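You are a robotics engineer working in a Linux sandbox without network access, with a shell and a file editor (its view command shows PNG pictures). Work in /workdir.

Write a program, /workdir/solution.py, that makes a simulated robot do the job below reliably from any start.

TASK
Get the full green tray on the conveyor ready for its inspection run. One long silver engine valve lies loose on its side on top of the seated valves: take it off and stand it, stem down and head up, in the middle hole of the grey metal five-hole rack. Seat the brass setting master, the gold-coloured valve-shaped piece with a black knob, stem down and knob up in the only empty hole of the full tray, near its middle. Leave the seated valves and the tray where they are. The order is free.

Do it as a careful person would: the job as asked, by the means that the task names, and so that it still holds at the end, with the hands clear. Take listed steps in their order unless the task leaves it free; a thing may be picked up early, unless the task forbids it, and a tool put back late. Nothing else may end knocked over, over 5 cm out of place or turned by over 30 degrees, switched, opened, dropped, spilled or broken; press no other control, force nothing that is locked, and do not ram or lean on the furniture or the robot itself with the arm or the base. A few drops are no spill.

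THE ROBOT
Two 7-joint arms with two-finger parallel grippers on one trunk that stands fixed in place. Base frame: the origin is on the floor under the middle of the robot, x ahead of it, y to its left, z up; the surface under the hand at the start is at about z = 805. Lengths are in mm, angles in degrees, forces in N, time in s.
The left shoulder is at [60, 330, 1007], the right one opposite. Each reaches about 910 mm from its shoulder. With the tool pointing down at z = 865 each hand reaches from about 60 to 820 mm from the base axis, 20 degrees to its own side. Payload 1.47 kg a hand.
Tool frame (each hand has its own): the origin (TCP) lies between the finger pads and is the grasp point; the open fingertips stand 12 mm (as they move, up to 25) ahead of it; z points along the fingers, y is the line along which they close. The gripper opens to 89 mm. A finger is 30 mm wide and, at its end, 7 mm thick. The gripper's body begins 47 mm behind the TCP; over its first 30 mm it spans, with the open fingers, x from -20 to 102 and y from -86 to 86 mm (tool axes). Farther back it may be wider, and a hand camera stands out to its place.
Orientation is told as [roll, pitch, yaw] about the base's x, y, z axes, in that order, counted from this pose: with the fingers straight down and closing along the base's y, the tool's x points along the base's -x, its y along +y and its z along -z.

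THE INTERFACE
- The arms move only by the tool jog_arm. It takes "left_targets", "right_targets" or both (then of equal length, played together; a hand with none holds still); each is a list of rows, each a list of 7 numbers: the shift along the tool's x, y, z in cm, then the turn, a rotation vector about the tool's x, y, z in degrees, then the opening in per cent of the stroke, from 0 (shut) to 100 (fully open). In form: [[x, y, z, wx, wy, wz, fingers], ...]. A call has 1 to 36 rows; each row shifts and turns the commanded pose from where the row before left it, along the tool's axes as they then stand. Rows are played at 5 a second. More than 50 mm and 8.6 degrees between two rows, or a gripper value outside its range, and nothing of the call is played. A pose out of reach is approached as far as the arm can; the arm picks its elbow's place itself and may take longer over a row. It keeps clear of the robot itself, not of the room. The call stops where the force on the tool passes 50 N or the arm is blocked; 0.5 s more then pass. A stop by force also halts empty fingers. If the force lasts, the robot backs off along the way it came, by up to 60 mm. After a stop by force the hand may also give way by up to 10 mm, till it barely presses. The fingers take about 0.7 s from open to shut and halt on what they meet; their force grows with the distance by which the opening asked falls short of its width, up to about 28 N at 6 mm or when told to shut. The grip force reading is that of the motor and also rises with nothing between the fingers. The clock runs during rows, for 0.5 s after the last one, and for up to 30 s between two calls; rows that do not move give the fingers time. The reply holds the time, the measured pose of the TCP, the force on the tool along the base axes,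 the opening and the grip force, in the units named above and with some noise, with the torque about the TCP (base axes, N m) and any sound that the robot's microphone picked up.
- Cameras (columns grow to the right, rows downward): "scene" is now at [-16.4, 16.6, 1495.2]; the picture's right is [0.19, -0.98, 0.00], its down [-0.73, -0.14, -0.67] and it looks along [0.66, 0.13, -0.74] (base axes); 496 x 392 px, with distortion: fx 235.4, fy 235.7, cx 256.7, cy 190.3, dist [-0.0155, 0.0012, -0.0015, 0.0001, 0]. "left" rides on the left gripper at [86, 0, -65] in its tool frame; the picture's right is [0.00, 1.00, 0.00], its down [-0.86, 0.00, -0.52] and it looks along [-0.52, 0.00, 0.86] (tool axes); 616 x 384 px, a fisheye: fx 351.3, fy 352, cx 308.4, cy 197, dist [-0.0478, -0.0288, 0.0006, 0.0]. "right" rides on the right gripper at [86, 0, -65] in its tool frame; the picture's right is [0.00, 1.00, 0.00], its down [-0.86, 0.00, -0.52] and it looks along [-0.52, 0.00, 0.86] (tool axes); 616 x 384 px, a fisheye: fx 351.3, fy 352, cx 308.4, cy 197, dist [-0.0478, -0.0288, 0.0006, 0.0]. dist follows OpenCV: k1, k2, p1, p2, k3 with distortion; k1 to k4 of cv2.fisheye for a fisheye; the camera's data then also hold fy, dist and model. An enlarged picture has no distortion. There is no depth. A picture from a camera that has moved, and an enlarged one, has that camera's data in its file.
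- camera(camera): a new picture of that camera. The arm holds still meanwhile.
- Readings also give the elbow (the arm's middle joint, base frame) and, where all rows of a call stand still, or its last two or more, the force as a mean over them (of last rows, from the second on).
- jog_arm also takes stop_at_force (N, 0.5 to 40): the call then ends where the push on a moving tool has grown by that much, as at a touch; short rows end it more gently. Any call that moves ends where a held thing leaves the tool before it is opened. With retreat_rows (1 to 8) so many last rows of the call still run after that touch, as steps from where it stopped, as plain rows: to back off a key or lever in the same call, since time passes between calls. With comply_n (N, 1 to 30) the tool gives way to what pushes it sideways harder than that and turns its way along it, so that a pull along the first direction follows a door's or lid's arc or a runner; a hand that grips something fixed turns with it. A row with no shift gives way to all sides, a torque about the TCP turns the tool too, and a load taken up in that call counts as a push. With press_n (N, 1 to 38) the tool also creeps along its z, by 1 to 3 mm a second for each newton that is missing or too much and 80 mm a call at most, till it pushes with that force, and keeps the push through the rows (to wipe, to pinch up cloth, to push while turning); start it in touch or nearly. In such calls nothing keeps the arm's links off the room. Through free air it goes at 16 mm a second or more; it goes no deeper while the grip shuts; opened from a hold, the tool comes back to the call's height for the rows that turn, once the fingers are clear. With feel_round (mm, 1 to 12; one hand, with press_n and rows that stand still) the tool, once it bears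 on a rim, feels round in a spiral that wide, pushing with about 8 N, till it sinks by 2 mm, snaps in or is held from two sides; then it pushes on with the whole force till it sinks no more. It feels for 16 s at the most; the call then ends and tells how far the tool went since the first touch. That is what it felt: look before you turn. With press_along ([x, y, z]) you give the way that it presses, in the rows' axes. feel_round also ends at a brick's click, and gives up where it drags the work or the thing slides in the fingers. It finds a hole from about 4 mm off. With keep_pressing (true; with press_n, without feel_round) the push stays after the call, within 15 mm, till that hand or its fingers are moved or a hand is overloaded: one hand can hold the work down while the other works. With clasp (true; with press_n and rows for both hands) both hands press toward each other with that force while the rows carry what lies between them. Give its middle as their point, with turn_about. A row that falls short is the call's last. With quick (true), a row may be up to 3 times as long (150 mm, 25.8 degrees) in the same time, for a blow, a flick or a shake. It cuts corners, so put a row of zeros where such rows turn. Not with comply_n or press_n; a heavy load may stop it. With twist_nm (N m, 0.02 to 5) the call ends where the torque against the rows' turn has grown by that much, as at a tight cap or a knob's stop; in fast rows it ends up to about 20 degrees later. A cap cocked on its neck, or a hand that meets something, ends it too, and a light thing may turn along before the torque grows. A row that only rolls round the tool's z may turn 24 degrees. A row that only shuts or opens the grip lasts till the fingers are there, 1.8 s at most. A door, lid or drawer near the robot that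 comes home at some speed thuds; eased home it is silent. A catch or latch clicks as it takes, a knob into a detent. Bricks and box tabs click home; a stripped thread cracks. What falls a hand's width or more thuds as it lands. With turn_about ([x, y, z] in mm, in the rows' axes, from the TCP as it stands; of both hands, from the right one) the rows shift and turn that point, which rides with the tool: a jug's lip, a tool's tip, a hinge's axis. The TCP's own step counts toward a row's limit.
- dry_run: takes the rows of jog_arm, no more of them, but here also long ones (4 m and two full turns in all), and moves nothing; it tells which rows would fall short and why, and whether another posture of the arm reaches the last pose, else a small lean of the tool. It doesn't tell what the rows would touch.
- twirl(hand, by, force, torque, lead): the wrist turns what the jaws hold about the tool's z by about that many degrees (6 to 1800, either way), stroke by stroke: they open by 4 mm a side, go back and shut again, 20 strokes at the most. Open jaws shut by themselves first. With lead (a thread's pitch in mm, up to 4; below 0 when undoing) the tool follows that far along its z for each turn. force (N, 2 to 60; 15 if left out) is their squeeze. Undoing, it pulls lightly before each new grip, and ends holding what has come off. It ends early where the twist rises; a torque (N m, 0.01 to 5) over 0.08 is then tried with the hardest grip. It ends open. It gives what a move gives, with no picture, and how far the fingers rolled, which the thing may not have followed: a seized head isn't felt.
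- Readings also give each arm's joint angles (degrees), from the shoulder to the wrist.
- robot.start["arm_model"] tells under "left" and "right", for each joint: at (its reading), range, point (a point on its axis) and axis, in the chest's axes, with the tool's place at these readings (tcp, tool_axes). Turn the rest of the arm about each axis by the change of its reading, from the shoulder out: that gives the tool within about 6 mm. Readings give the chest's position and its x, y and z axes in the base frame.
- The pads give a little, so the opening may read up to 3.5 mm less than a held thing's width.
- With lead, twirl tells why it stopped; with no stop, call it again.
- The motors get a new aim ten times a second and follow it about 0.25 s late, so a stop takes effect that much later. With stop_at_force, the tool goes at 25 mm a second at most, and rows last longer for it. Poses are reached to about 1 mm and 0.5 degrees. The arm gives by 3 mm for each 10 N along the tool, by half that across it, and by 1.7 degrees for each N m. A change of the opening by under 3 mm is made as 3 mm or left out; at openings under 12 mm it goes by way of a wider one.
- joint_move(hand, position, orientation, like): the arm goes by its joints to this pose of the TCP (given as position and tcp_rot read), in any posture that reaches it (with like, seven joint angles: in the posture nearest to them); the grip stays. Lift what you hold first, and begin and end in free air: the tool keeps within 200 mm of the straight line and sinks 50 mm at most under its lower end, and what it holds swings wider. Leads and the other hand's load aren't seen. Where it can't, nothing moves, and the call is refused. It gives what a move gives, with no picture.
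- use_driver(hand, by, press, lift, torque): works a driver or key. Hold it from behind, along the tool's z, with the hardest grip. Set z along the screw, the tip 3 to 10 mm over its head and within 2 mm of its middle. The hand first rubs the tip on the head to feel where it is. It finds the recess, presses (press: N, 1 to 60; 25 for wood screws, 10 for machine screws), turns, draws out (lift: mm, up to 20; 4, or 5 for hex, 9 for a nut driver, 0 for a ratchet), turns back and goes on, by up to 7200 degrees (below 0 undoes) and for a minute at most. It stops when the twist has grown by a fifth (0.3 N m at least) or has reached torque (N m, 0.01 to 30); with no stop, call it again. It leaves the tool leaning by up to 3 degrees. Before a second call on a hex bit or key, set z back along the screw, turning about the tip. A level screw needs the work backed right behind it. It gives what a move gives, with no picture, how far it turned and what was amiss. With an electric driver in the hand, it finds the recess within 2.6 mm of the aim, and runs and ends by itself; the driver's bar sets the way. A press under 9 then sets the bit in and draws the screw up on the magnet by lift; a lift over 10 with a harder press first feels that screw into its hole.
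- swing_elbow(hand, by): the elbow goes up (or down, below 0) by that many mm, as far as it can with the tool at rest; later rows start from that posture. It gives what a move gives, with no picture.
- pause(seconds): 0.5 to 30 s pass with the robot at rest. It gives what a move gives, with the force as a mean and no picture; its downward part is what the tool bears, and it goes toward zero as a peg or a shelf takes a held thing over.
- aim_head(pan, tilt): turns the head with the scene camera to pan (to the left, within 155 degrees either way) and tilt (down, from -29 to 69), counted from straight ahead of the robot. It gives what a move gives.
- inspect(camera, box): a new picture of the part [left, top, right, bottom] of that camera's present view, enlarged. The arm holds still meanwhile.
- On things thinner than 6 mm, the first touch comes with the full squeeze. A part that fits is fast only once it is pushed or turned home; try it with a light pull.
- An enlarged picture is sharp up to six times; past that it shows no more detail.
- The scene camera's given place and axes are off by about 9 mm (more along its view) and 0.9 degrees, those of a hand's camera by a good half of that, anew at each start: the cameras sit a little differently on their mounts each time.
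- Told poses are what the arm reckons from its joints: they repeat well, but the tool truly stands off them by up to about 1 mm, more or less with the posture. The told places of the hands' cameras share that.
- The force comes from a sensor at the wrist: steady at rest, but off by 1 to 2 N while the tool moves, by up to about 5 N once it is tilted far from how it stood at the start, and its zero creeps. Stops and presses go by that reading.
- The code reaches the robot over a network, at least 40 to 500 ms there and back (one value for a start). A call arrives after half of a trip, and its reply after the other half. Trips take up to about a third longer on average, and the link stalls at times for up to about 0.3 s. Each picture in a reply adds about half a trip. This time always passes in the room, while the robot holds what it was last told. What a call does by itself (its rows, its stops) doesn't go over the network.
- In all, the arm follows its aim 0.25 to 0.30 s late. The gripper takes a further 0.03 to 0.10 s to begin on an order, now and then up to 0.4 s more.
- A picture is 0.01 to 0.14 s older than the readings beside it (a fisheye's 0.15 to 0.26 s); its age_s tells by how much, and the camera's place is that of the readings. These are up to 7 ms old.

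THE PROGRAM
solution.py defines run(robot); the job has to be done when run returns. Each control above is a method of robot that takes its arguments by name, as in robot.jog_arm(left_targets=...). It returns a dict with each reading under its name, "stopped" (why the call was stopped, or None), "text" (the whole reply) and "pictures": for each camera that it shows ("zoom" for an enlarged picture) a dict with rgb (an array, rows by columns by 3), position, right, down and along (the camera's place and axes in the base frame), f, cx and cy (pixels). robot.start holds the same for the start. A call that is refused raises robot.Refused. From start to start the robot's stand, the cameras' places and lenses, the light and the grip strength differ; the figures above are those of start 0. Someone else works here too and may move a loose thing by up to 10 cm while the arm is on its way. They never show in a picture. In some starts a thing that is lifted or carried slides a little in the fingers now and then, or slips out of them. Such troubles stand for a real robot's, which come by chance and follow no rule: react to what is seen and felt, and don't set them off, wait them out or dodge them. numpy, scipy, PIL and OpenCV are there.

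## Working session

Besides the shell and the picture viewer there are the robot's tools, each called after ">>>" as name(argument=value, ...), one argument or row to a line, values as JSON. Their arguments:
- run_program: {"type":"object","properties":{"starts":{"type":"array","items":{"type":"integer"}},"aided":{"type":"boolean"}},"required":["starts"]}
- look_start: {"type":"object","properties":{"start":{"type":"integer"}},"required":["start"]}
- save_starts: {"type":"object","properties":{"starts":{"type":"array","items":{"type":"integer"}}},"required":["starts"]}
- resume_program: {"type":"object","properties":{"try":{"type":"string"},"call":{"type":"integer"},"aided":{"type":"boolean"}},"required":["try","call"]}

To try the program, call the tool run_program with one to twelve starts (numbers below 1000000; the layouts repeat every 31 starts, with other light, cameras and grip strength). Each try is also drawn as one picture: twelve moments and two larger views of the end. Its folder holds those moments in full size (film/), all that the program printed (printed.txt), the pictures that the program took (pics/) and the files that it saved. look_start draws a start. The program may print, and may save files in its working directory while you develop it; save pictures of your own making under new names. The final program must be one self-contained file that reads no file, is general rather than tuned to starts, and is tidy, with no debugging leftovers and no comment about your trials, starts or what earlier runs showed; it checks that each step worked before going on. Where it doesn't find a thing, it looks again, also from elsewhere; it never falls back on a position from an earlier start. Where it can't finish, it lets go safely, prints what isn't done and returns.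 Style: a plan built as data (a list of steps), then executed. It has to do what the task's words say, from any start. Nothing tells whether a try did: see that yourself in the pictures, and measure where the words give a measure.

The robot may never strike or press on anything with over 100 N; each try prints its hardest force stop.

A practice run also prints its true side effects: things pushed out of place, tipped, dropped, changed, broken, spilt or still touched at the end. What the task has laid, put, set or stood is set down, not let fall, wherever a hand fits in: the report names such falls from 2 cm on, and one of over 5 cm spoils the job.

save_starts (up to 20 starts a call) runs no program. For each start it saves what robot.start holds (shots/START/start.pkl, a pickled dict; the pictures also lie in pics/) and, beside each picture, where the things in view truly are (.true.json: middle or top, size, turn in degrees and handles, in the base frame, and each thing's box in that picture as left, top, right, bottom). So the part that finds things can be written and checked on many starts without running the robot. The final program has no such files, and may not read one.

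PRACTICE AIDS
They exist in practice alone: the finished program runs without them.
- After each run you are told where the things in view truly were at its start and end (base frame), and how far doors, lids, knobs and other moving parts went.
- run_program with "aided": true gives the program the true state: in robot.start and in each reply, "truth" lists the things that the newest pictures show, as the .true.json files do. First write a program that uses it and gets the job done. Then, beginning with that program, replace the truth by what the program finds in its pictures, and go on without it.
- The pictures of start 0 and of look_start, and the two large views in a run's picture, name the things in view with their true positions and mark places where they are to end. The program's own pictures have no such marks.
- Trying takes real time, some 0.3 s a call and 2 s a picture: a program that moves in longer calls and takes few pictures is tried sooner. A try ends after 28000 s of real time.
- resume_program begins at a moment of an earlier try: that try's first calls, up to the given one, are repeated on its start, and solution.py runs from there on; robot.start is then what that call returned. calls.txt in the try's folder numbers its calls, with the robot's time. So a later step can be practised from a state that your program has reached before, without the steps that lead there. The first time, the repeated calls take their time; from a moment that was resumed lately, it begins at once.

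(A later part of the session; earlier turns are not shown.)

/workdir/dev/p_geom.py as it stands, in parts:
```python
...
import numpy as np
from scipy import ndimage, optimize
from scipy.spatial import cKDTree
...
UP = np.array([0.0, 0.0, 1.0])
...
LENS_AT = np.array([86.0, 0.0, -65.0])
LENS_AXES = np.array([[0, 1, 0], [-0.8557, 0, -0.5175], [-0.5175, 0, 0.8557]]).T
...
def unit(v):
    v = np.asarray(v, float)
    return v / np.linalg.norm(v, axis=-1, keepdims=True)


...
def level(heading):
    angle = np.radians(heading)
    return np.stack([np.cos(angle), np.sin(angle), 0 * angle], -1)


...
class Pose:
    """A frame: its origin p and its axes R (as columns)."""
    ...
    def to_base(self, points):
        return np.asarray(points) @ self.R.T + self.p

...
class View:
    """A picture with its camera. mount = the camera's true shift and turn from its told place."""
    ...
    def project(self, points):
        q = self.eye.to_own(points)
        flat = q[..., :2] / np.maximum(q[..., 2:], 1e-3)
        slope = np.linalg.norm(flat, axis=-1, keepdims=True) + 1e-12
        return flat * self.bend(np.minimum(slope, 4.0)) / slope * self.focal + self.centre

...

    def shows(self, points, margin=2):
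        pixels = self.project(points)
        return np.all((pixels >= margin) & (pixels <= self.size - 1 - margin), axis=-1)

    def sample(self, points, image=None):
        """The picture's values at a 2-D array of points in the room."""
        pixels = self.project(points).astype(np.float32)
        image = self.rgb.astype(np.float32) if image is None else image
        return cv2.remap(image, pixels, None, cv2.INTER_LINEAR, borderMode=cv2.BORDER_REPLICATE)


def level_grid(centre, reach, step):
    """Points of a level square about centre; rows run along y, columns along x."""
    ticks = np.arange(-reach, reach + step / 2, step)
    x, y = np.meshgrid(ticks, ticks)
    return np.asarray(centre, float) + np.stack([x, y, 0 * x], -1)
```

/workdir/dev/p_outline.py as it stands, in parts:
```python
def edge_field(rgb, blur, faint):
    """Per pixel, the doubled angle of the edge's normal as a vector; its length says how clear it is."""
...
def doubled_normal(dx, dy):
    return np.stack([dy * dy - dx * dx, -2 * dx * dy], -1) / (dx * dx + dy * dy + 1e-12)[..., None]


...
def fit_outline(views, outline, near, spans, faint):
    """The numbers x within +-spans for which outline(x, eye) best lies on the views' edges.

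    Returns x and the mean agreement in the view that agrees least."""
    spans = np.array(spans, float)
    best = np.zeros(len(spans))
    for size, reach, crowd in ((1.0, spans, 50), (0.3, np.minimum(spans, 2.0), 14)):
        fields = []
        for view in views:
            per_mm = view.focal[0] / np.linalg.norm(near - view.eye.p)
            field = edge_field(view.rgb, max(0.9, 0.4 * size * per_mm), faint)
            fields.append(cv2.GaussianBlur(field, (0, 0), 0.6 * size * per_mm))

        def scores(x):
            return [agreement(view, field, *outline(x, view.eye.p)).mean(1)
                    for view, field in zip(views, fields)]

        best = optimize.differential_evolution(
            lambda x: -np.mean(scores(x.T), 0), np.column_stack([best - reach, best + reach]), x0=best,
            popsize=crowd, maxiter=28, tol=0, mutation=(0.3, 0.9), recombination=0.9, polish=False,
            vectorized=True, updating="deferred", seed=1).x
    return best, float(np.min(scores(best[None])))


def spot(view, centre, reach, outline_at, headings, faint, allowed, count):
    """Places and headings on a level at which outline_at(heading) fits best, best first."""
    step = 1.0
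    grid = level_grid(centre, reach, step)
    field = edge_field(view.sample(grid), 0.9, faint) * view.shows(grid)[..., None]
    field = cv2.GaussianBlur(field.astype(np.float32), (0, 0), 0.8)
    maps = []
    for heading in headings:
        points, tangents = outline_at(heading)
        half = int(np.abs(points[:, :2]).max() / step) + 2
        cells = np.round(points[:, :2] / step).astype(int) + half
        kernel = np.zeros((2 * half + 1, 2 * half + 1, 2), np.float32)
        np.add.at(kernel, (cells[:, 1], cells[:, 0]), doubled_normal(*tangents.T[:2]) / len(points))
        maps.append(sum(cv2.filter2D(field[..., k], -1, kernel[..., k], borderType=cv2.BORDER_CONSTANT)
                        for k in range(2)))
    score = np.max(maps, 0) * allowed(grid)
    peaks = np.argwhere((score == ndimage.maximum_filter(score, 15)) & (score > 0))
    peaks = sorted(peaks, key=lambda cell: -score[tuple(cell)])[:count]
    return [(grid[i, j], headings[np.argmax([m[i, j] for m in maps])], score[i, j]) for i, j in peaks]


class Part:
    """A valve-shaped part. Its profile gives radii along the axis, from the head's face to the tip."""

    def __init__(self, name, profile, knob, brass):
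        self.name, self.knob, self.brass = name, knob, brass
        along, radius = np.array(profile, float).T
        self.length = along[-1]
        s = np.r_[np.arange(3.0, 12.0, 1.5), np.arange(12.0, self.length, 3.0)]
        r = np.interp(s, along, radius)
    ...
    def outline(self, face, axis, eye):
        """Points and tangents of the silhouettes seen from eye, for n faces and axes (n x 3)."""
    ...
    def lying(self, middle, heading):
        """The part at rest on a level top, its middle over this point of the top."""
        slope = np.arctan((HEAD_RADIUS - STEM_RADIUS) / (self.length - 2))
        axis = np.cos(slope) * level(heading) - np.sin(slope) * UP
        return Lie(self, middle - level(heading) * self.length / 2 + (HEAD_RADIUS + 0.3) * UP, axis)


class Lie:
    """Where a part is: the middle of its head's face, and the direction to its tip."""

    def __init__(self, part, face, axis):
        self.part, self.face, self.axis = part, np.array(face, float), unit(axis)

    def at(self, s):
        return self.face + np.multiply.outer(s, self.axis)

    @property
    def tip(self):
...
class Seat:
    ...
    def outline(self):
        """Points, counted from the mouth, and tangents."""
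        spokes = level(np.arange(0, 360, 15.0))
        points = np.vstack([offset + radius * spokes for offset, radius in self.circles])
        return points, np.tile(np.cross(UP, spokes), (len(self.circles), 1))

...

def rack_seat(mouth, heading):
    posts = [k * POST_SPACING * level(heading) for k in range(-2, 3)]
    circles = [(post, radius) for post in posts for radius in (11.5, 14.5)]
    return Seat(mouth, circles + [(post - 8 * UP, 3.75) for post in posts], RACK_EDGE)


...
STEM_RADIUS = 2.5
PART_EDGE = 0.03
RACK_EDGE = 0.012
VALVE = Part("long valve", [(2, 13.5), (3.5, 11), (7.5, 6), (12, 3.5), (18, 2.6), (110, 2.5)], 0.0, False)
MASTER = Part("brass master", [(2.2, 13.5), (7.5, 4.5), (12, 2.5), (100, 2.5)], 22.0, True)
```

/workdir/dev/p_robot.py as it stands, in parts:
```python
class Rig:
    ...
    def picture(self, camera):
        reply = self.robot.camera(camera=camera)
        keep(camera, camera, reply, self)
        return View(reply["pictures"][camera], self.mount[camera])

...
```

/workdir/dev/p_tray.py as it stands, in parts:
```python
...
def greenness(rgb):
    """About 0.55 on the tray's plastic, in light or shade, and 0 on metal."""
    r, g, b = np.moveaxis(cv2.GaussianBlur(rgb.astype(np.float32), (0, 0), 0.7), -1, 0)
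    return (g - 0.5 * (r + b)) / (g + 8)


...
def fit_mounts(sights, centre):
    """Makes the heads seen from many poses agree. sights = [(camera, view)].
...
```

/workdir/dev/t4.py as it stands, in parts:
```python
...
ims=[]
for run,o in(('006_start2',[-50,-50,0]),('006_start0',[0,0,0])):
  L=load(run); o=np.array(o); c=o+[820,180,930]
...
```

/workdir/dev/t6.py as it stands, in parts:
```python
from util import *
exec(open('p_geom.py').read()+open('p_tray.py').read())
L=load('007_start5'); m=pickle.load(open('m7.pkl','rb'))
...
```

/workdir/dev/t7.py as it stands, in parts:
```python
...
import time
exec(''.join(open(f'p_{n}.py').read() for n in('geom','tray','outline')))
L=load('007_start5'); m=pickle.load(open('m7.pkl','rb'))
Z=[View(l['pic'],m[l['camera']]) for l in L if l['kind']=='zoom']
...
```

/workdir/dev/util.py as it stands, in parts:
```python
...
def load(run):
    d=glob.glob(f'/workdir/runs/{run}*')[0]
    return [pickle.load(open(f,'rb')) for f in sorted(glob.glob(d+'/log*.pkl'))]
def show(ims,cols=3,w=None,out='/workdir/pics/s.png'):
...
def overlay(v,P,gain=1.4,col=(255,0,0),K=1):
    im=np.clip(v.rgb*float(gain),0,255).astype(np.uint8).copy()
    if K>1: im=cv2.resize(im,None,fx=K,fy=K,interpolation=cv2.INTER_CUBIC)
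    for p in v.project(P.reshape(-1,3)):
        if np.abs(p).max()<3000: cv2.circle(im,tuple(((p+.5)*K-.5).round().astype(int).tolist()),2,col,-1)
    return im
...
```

View /workdir/pics/s.png

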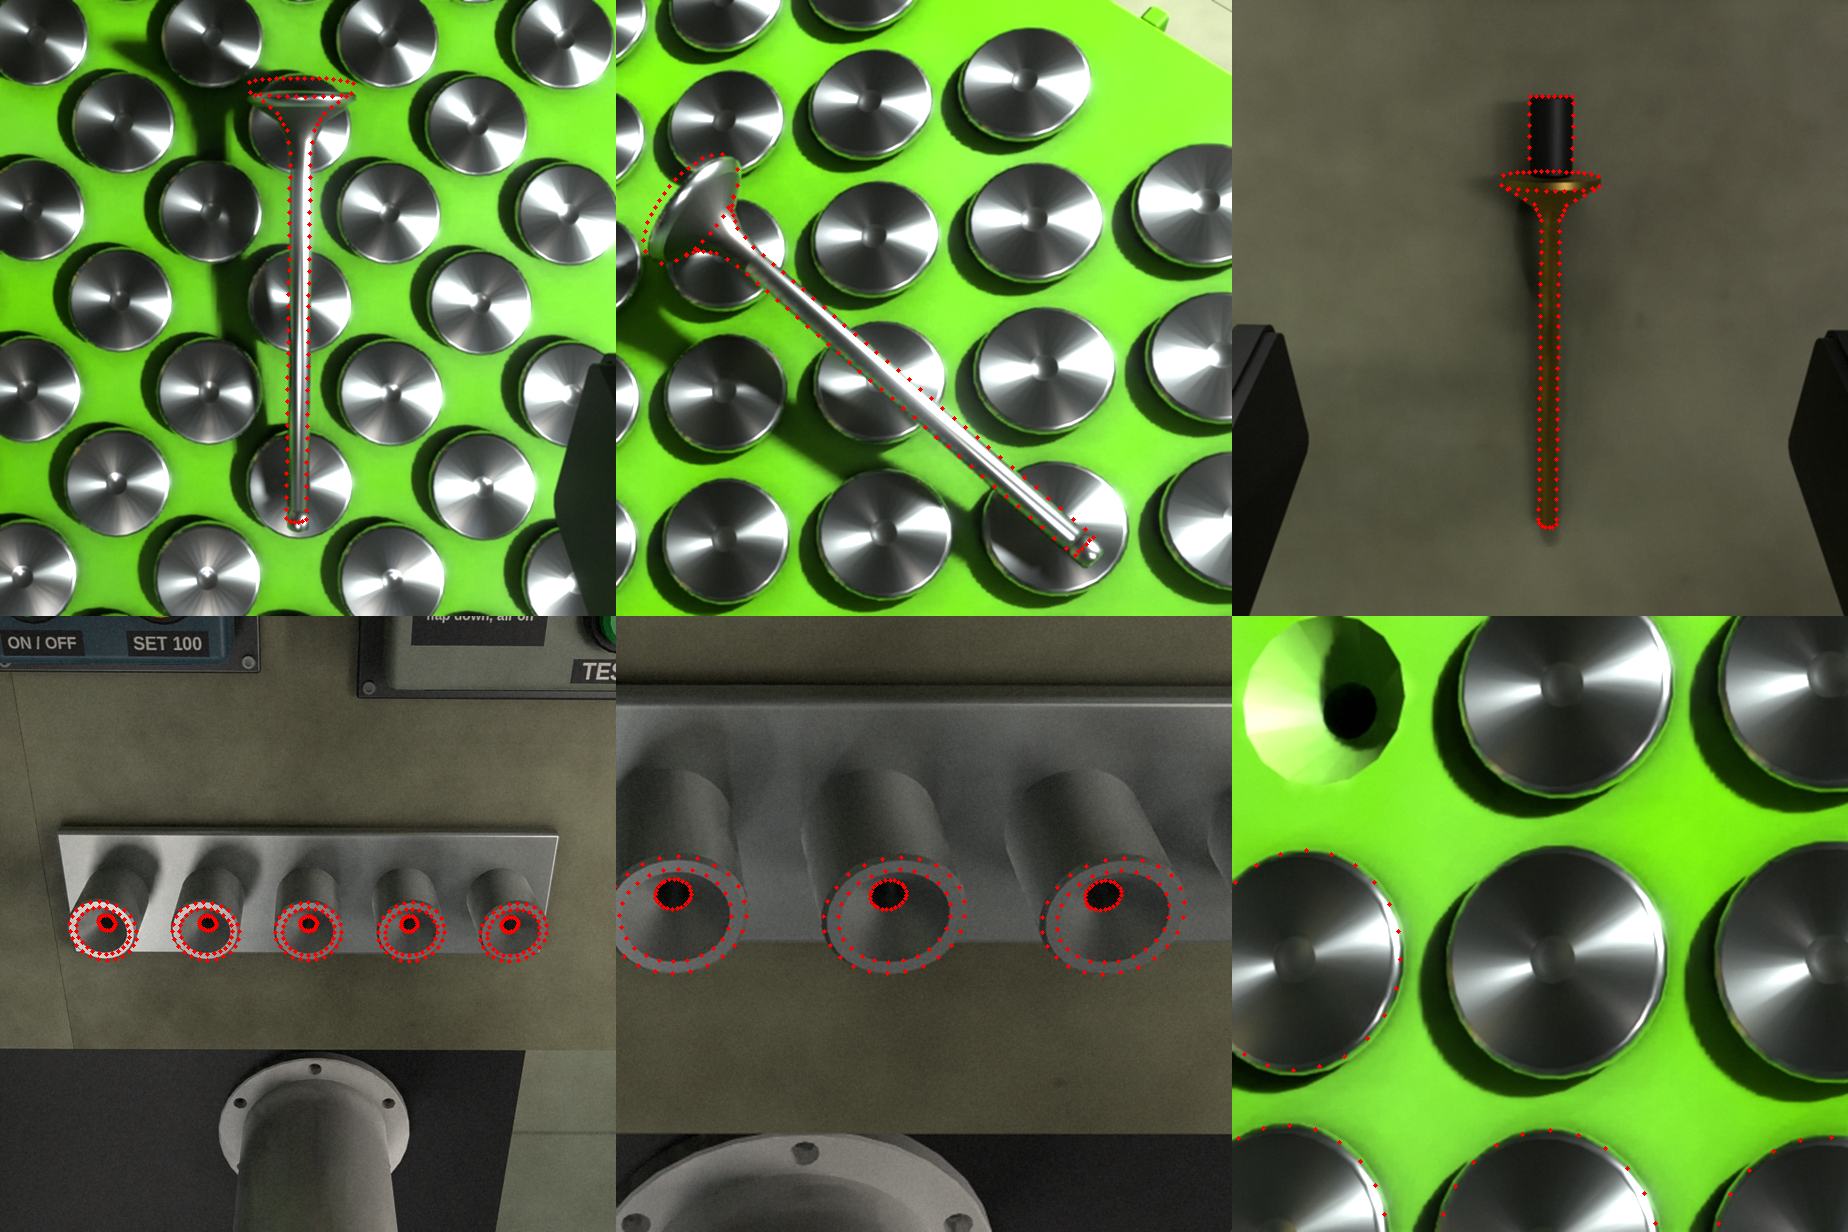

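```bash
cd /workdir/dev && python3 - <<'E'
s=open('p_outline.py').read()
a=s.index('def spot('); b=s.index('class Part:')
s=s[:a]+'''def spot(view, grid, pattern_at, headings, faint, allowed, count):
    """The places on a level grid where pattern_at(heading) fits best: [(place, heading, score)].

    A pattern is points, tangents and weights; a negative weight stands where no edge should be."""
    step = grid[0, 1, 0] - grid[0, 0, 0]
    field = edge_field(view.sample(grid), 0.8, faint) * view.shows(grid)[..., None]
    field = cv2.GaussianBlur(field.astype(np.float32), (0, 0), 0.6)
    size = fft.next_fast_len(len(grid) + int(110 / step))
    spectrum = fft.fft2(field[..., 0] + 1j * field[..., 1], (size, size))
    maps = []
    for heading in headings:
        points, tangents, weights = pattern_at(heading)
        cells = np.round(points[:, :2] / step).astype(int)
        kernel = np.zeros((size, size), np.complex64)
        np.add.at(kernel, (cells[:, 1], cells[:, 0]), weights * (doubled_normal(*tangents.T[:2]) @ [1, 1j]))
        maps.append(fft.ifft2(spectrum * fft.fft2(kernel).conj()).real[:len(grid), :len(grid)].copy())
    score = np.max(maps, 0) * allowed
    peaks = np.argwhere((score == ndimage.maximum_filter(score, 11)) & (score > 0))
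    peaks = sorted(peaks, key=lambda cell: -score[tuple(cell)])[:count]
    return [(grid[i, j], headings[np.argmax([m[i, j] for m in maps])], score[i, j]) for i, j in peaks]


'''+s[b:]
s=s.replace('''

class Lie:''','''
    def pattern(self, heading):
        """The lying part from above; its stem's edges must not run on past its ends, nor beside it."""
        lie = self.lying(np.zeros(3), heading)
        points, tangents = (a[0] for a in self.outline(lie.face[None], lie.axis[None], 3000 * UP))
        side = level(heading + 90)
        beyond = lie.at(np.r_[-self.knob - np.arange(4, 25, 2), self.length + np.arange(4, 25, 2)])
        beside = lie.at(np.arange(20, self.length, 8))
        bare = np.vstack([row + offset * side for row, gap in ((beyond, STEM_RADIUS), (beside, 9))
                          for offset in (-gap, gap)])
        weights = np.r_[np.full(len(points), 1 / len(points)), np.full(len(bare), -0.6 / len(bare))]
        return np.vstack([points, bare]), np.vstack([tangents, np.tile(lie.axis, (len(bare), 1))]), weights


class Lie:''')
s=s.replace('''    for size, reach, crowd in ((1.0, spans, 50), (0.3, np.minimum(spans, 2.0), 14)):''','''    for size, reach, crowd in ((1.0, spans, 50), (0.3, np.minimum(spans, 3.5), 30)):''')
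s=s.replace('''def rack_seat(''','''def rack_pattern(heading):
    points, tangents = (a[:240] for a in rack_seat(np.zeros(3), heading).outline())
    return points, tangents, np.full(len(points), 1 / len(points))


def rack_seat(''')
open('p_outline.py','w').write(s)
s=open('p_geom.py').read().replace('import ndimage, optimize','import fft, ndimage, optimize'); open('p_geom.py','w').write(s)
E
cat > t8.py <<'E'
from util import *
import time,json
exec(''.join(open(f'p_{n}.py').read() for n in('geom','tray','outline')))
L=load('007_start5'); m=pickle.load(open('m7.pkl','rb'))
W=[View(l['pic'],m[l['camera']]) for l in L if l['kind']!='zoom']
for v in W[:5]+W[7:8]:
    t=time.time()
    c=spot(v,level_grid([770,130,938],260,1.5),VALVE.pattern,np.arange(0,360,3.),PART_EDGE,1,3)
    print([(p[:2].tolist(),float(h),round(float(s),2)) for p,h,s in c],round(time.time()-t,1))
for k in range(0,31,3):
    st=pickle.load(open(f'../shots/{k}/start.pkl','rb')); v=View(st['left'] if 'left' in st else st['pictures']['left'])
    c=spot(v,level_grid([330,150,813],220,1.5),MASTER.pattern,np.arange(0,360,3.),PART_EDGE,1,2)
    v=View(st['right'] if 'right' in st else st['pictures']['right'])
    c+=spot(v,level_grid([330,-250,848],220,1.5),rack_pattern,np.arange(0,180,2.),RACK_EDGE,1,2)
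    print(k,[(p[:2].tolist(),float(h),round(float(s),2)) for p,h,s in c])
def finger_edges(tipz,farx,topx,topz,gap):
    P=[];T=[]
    for s in(-1,1):
        y=s*(44.4+gap)
        for a,b,n in(([11,y,tipz],[-11,y,tipz],14),([farx,y,6],[farx,y,-20],14),([topx,y+s*2.6,topz],[topx,y+s*6.2,topz],14)):
            P.append(np.linspace(a,b,n)); T.append(np.tile(unit(np.subtract(b,a)),(n,1)))
    return np.vstack(P),np.vstack(T)
ims=[]
for run,o in(('006_start2',[-50,-50,0]),('006_start0',[0,0,0]),('007_start5',[-50,-50,0])):
  L=load(run); c=np.array(o)+[820,180,930]
  S=[(l['camera'],View(l['pic'])) for l in L if l['camera']!='scene' and l['kind']!='zoom']
  m,heads,mis,pl=fit_mounts(S,c)
  for cam in('left','right'):
    vs=[v for k,v in S if k==cam]; v=vs[0]; v.rgb=np.mean([v.rgb for v in vs],0)
    R=v.told.R@LENS_AXES.T; tool=Pose(v.told.p-R@LENS_AT,R)
    P,T=finger_edges(11.2,-14.6,14.2,10.6,0); P=tool.to_base(P); T=T@R.T
    x,s=fit_outline([v],lambda x,eye:(P-(x@v.eye.R.T)[:,None],T),tool.p,[3,3,4],0.08)
    print(run,cam,m[cam][:3],'finger corr',x,round(s,2))
    ims.append(overlay(v,P-x@v.eye.R.T,1.8,K=4)[240*4:370*4,80*4:200*4])
show(ims,6,320)
E
python3 t8.py
```

```text
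[([943.5, -94.0], 192.0, 0.66), ([658.5, -10.0], 9.0, 0.55), ([613.5, 167.0], 9.0, 0.54)] 1.6
[([1008.0, 123.5], 72.0, 0.65), ([1009.5, 282.5], 102.0, 0.58), ([661.5, 146.0], 354.0, 0.57)] 0.7
[([936.0, -92.5], 189.0, 0.58), ([940.5, 303.5], 183.0, 0.55), ([654.0, 380.0], 174.0, 0.54)] 0.8
[([940.5, -86.5], 192.0, 0.62), ([942.0, -32.5], 186.0, 0.61), ([663.0, 146.0], 354.0, 0.6)] 1.1
[([658.5, -8.5], 6.0, 0.64), ([1017.0, 152.0], 81.0, 0.59), ([775.5, 95.0], 321.0, 0.55)] 0.8
[([541.5, 359.0], 180.0, 0.56), ([667.5, 350.0], 9.0, 0.56), ([529.5, 210.5], 180.0, 0.55)] 0.8
0 [([369.5, 227.0], 90.0, 0.68), ([369.5, 207.5], 270.0, 0.32), ([315.5, -273.5], 90.0, 0.71), ([315.5, -318.5], 90.0, 0.58)]
3 [([365.0, 228.5], 93.0, 0.65), ([455.0, 167.0], 0.0, 0.33), ([314.0, -278.0], 90.0, 0.7), ([314.0, -324.5], 90.0, 0.58)]
6 [([357.5, 224.0], 90.0, 0.64), ([357.5, 203.0], 270.0, 0.33), ([314.0, -273.5], 90.0, 0.69), ([312.5, -320.0], 90.0, 0.56)]
9 [([356.0, 179.0], 90.0, 0.68), ([540.5, 230.0], 276.0, 0.36), ([318.5, -333.5], 90.0, 0.68), ([317.0, -380.0], 90.0, 0.56)]
12 [([303.5, 182.0], 90.0, 0.68), ([516.5, 128.0], 90.0, 0.53), ([260.0, -320.0], 88.0, 0.67), ([260.0, -365.0], 90.0, 0.57)]
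15 [([308.0, 179.0], 90.0, 0.67), ([504.5, 281.0], 3.0, 0.42), ([252.5, -318.5], 88.0, 0.44), ([251.0, -363.5], 90.0, 0.43)]
18 [([312.5, 182.0], 90.0, 0.63), ([500.0, 230.0], 96.0, 0.41), ([267.5, -327.5], 90.0, 0.72), ([267.5, -372.5], 90.0, 0.59)]
21 [([305.0, 185.0], 90.0, 0.71), ([515.0, 144.5], 270.0, 0.44), ([264.5, -329.0], 90.0, 0.6), ([264.5, -374.0], 90.0, 0.52)]
24 [([299.0, 174.5], 90.0, 0.67), ([524.0, 90.5], 252.0, 0.43), ([407.0, -275.0], 96.0, 0.48), ([413.0, -320.0], 96.0, 0.45)]
27 [([311.0, 180.5], 90.0, 0.69), ([516.5, 126.5], 90.0, 0.42), ([410.0, -284.0], 96.0, 0.48), ([404.0, -237.5], 98.0, 0.47)]
30 [([309.5, 180.5], 90.0, 0.68), ([518.0, 131.0], 90.0, 0.45), ([405.5, -272.0], 96.0, 0.5), ([411.5, -315.5], 96.0, 0.48)]
006_start2 left [-0.    0.41 -4.  ] finger corr [-0.11 -0.06  0.46] 0.62
006_start2 right [ 0.89 -2.58 -2.21] finger corr [-0.07  0.8   0.4 ] 0.68
006_start0 left [ 6.49 -9.15 -9.55] finger corr [-0.07  1.47  0.08] 0.66
006_start0 right [-1.17 -0.74 -0.78] finger corr [ 0.02 -0.28 -0.46] 0.72
007_start5 left [  0.18  -3.47 -14.17] finger corr [-0.15  0.61  3.17] 0.68
007_start5 right [ 0.95  2.65 -9.34] finger corr [-1.18 -0.34  1.25] 0.76
```

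View /workdir/pics/s.png

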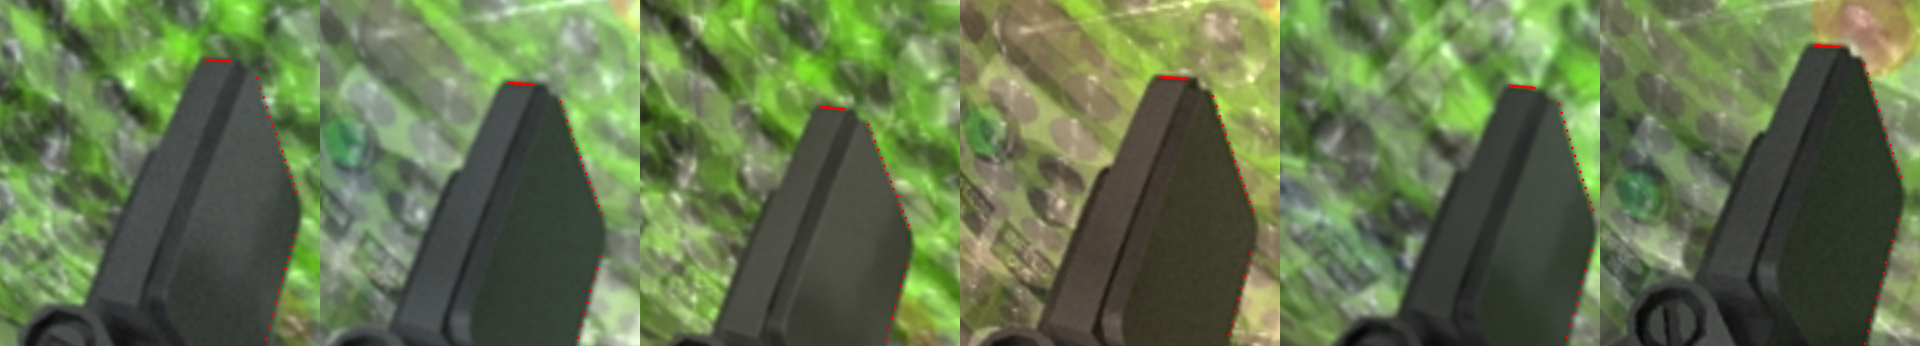

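```bash
cd /workdir/dev && python3 - <<'E'
s=open('p_outline.py').read()
a=s.index('def spot('); b=s.index('class Part:')
s=s[:a]+'''def spot(view, grid, pattern_at, headings, faint, allowed, count):
    """The places on a level grid where pattern_at(heading) fits best: [(place, heading, score)].

    A pattern holds edge points, their tangents and weights (below 0 where no edge should be),
    and points of its body, which cannot be green."""
    step = grid[0, 1, 0] - grid[0, 0, 0]
    shape = (fft.next_fast_len(len(grid) + int(110 / step)),) * 2
    field = edge_field(view.sample(grid), 0.8, faint) * view.shows(grid)[..., None]
    field = cv2.GaussianBlur(field.astype(np.float32), (0, 0), 0.6)
    edges = fft.fft2(field[..., 0] + 1j * field[..., 1], shape)
    green = fft.fft2(np.clip((view.sample(grid, greenness(view.rgb)) - 0.3) * 6, 0, 1), shape)

    def kernel(points, values):
        cells = np.round(points[:, :2] / step).astype(int)
        image = np.zeros(shape, np.complex64)
        np.add.at(image, (cells[:, 1], cells[:, 0]), values)
        return fft.fft2(image).conj()

    maps = []
    for heading in headings:
        points, tangents, weights, body = pattern_at(heading)
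        match = edges * kernel(points, weights * (doubled_normal(*tangents.T[:2]) @ [1, 1j]))
        match -= green * kernel(body, 1.5 / len(body))
        maps.append(fft.ifft2(match).real[:len(grid), :len(grid)].copy())
    score = np.max(maps, 0) * allowed
    peaks = np.argwhere((score == ndimage.maximum_filter(score, 11)) & (score > 0))
    peaks = sorted(peaks, key=lambda cell: -score[tuple(cell)])[:count]
    return [(grid[i, j], headings[np.argmax([m[i, j] for m in maps])], score[i, j]) for i, j in peaks]


'''+s[b:]
s=s.replace('''        return np.vstack([points, bare]), np.vstack([tangents, np.tile(lie.axis, (len(bare), 1))]), weights
''','''        tangents = np.vstack([tangents, np.tile(lie.axis, (len(bare), 1))])
        return np.vstack([points, bare]), tangents, weights, lie.at(np.arange(2, self.length - 4, 1.5))
''')
s=s.replace("np.full(len(points), 1 / len(points))\n\n","np.full(len(points), 1 / len(points)), points\n\n")
open('p_outline.py','w').write(s)
E
cat > t8.py <<'E'
from util import *
import time,json
exec(''.join(open(f'p_{n}.py').read() for n in('geom','tray','outline')))
for run,o in(('006_start2',[-50,-50,0]),('006_start0',[0,0,0]),('007_start5',[-50,-50,0])):
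  L=load(run); c=np.array(o)+[820,180,930]
  S=[(l['camera'],View(l['pic'])) for l in L if l['camera']!='scene' and l['kind']!='zoom']
  m,heads,mis,pl=fit_mounts(S,c); print(heads.min(0)-o,heads.max(0)-o)
  G=level_grid(c+[0,0,8],260,1.5); al=cKDTree(heads[:,:2]).query(G[...,:2])[0]<40
  for k in (0,2,3,4,6,7,8):
    v=S[k][1]
    cc=spot(v,G,VALVE.pattern,np.arange(0,360,3.),PART_EDGE,al,3)
    print(k,[((p-o)[:2].tolist(),float(h),round(float(s),2)) for p,h,s in cc])
E
python3 t8.py
```

```text
[678.87 -25.76 927.45] [983.08 419.92 927.45]
0 [([686.0, 407.5], 231.0, 0.45), ([872.0, -60.5], 177.0, 0.42), ([927.5, 77.5], 174.0, 0.39)]
2 [([720.5, 424.0], 129.0, 0.34), ([645.5, 392.5], 261.0, 0.26), ([761.0, 440.5], 18.0, 0.24)]
3 [([705.5, 269.5], 168.0, 0.41), ([672.5, -27.5], 264.0, 0.4), ([773.0, 46.0], 171.0, 0.4)]
4 [([768.5, 44.5], 174.0, 0.5), ([641.0, 47.5], 21.0, 0.48), ([645.5, -14.0], 270.0, 0.47)]
6 [([821.0, -53.0], 315.0, 0.46), ([798.5, -23.0], 279.0, 0.37), ([819.5, -9.5], 318.0, 0.35)]
7 [([768.5, 44.5], 0.0, 0.51), ([647.0, 127.0], 270.0, 0.39), ([647.0, 254.5], 90.0, 0.37)]
8 [([768.5, 46.0], 183.0, 0.52), ([708.5, 419.5], 135.0, 0.35), ([705.5, 431.5], 153.0, 0.32)]
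[678.95 -25.16 923.81] [984.63 425.92 923.81]
0 [([984.5, -63.5], 354.0, 0.45), ([951.5, 70.0], 174.0, 0.41), ([707.0, 395.5], 45.0, 0.39)]
2 [([644.0, 395.5], 258.0, 0.22), ([719.0, 436.0], 147.0, 0.2), ([639.5, 89.5], 90.0, 0.2)]
3 [([708.5, 266.5], 159.0, 0.42), ([698.0, 271.0], 159.0, 0.4), ([735.5, -62.0], 6.0, 0.39)]
4 [([770.0, 46.0], 174.0, 0.51), ([642.5, -9.5], 276.0, 0.46), ([725.0, 46.0], 6.0, 0.43)]
6 [([828.5, -59.0], 318.0, 0.39), ([761.0, 44.5], 0.0, 0.38), ([798.5, -24.5], 282.0, 0.37)]
7 [([767.0, 46.0], 0.0, 0.53), ([647.0, 121.0], 270.0, 0.41), ([647.0, 250.0], 90.0, 0.39)]
8 [([767.0, 46.0], 183.0, 0.54), ([708.5, 403.0], 138.0, 0.53), ([749.0, 437.5], 36.0, 0.27)]
[677.49 -25.79 929.15] [979.49 419.21 929.15]
0 [([710.0, 401.5], 228.0, 0.44), ([924.5, 91.0], 174.0, 0.42), ([1005.5, 64.0], 291.0, 0.34)]
2 [([704.0, 265.0], 159.0, 0.43), ([669.5, -27.5], 264.0, 0.38), ([695.0, 28.0], 21.0, 0.38)]
3 [([767.0, 43.0], 177.0, 0.49), ([719.0, -42.5], 354.0, 0.47), ([720.5, -6.5], 9.0, 0.45)]
4 [([827.0, 145.0], 321.0, 0.5), ([840.5, 134.5], 324.0, 0.37), ([969.5, 134.5], 177.0, 0.35)]
6 [([846.5, -41.0], 315.0, 0.45), ([764.0, 44.5], 0.0, 0.39), ([918.5, -56.0], 240.0, 0.34)]
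7 [([659.0, 199.0], 6.0, 0.54), ([768.5, 44.5], 357.0, 0.48), ([639.5, 269.5], 90.0, 0.43)]
8 [([768.5, 44.5], 0.0, 0.48), ([720.5, 418.0], 135.0, 0.47), ([638.0, 184.0], 273.0, 0.3)]
```

```bash
cd /workdir/dev && python3 - <<'E'
s=open('p_outline.py').read()
s=s.replace('''def spot(view, grid, pattern_at, headings, faint, allowed, count):''','''def spot(view, grid, pattern_at, headings, faint, allowed, count, repeats=()):''')
s=s.replace('''    and points of its body, which cannot be green."""''','''    and points of its body, which cannot be green. What comes again at the shifts in repeats is background."""
    def field_at(shift):
        field = edge_field(view.sample(grid + shift), 0.8, faint) * view.shows(grid + shift)[..., None]
        return cv2.GaussianBlur(field.astype(np.float32), (0, 0), 0.6)
''')
s=s.replace('''    field = edge_field(view.sample(grid), 0.8, faint) * view.shows(grid)[..., None]
    field = cv2.GaussianBlur(field.astype(np.float32), (0, 0), 0.6)
''','''    field = field_at(0)
    if len(repeats):
        field = (field - np.median([field_at(shift) for shift in repeats], 0)) * view.shows(grid)[..., None]
''')
open('p_outline.py','w').write(s)
s=open('p_geom.py').read()
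s=s.replace('''    def shows(self, points, margin=2):
        pixels = self.project(points)
        return np.all((pixels >= margin) & (pixels <= self.size - 1 - margin), axis=-1)
''','''    def shows(self, points):
        """Whether the points are in the picture, and clear of where a hand's open fingers show."""
        pixels = self.project(points)
        inside = np.all((pixels >= 3) & (pixels <= self.size - 4), axis=-1)
        across, down = np.moveaxis(np.abs((pixels - [self.centre[0], 0])), -1, 0)
        fingers = (across > 95) & (across < 175 + 0.7 * (down - 245)) & (down > 245)
        return inside & ~(fingers & self.fisheye)
''')
open('p_geom.py','w').write(s)
E
cat > t8.py <<'E'
from util import *
import time,json
exec(''.join(open(f'p_{n}.py').read() for n in('geom','tray','outline')))
rep=[np.array([a*23.3,b*23.5,0]) for a,b in((1,1),(1,-1),(-1,1),(-1,-1),(2,0),(-2,0),(0,2),(0,-2))]
for run,o in(('006_start2',[-50,-50,0]),('006_start0',[0,0,0]),('007_start5',[-50,-50,0])):
  L=load(run); c=np.array(o)+[820,180,930]
  S=[(l['camera'],View(l['pic'])) for l in L if l['camera']!='scene' and l['kind']!='zoom']
  m,heads,mis,pl=fit_mounts(S,c)
  G=level_grid(c+[0,0,-1],260,1.25); al=cKDTree(heads[:,:2]).query(G[...,:2])[0]<24
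  for k in (0,2,3,4,6,7,8):
    v=S[k][1]; t=time.time()
    cc=spot(v,G,VALVE.pattern,np.arange(0,360,3.),PART_EDGE,al,3,rep)
    print(k,v.shows(np.array(o)+[[715,45,933],[825,45,944]]).astype(int),[((p-o)[:2].round().astype(int).tolist(),int(h),round(float(s),2)) for p,h,s in cc],round(time.time()-t,1))
E
python3 t8.py
```

```text
0 [1 0] [([765, 40], 0, 0.2), ([836, 394], 45, 0.12), ([844, 88], 66, 0.11)] 3.1
2 [0 0] [([881, 392], 45, 0.09), ([872, 385], 225, 0.09), ([944, 269], 222, 0.08)] 2.7
3 [0 1] [([769, 35], 192, 0.25), ([756, 32], 12, 0.19), ([719, 1], 75, 0.18)] 2.5
4 [1 1] [([718, -12], 6, 0.25), ([765, 40], 177, 0.21), ([726, -2], 237, 0.21)] 2.7
6 [1 0] [([788, 48], 180, 0.36), ([756, 45], 183, 0.27), ([869, 189], 45, 0.18)] 2.8
7 [1 1] [([785, 48], 180, 0.38), ([756, 45], 180, 0.19), ([860, 84], 51, 0.16)] 2.6
8 [1 0] [([785, 49], 183, 0.43), ([808, 49], 174, 0.26), ([822, -15], 309, 0.16)] 3.0
0 [1 0] [([785, 44], 174, 0.22), ([760, 44], 0, 0.22), ([769, 436], 162, 0.17)] 3.6
2 [0 0] [([714, 32], 294, 0.17), ([695, 11], 288, 0.14), ([876, 386], 45, 0.12)] 3.5
3 [0 1] [([785, 42], 174, 0.25), ([800, 41], 354, 0.21), ([781, 12], 222, 0.14)] 2.8
4 [1 1] [([785, 42], 174, 0.53), ([721, -11], 9, 0.33), ([729, 4], 240, 0.26)] 3.7
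6 [1 0] [([759, 45], 180, 0.36), ([789, 48], 180, 0.3), ([866, 189], 45, 0.22)] 3.3
7 [1 1] [([785, 44], 180, 0.62), ([761, 44], 0, 0.24), ([799, 45], 162, 0.23)] 2.7
8 [1 0] [([789, 48], 183, 0.38), ([758, 45], 3, 0.22), ([801, 46], 168, 0.21)] 2.7
0 [1 0] [([788, 38], 174, 0.25), ([762, 39], 357, 0.24), ([805, 36], 180, 0.17)] 2.8
2 [0 1] [([778, 38], 180, 0.29), ([768, 32], 192, 0.23), ([755, 31], 12, 0.15)] 2.8
3 [1 1] [([784, 36], 171, 0.43), ([720, -16], 9, 0.36), ([764, 36], 357, 0.35)] 2.7
4 [1 1] [([766, 6], 309, 0.26), ([759, 14], 312, 0.25), ([804, 34], 174, 0.23)] 2.6
6 [1 0] [([759, 46], 180, 0.19), ([785, 46], 183, 0.18), ([871, 381], 219, 0.16)] 2.6
7 [1 1] [([782, 41], 180, 0.45), ([758, 42], 180, 0.28), ([792, -11], 264, 0.12)] 2.7
8 [1 0] [([760, 48], 180, 0.41), ([781, 49], 183, 0.37), ([801, 46], 345, 0.18)] 2.6
```

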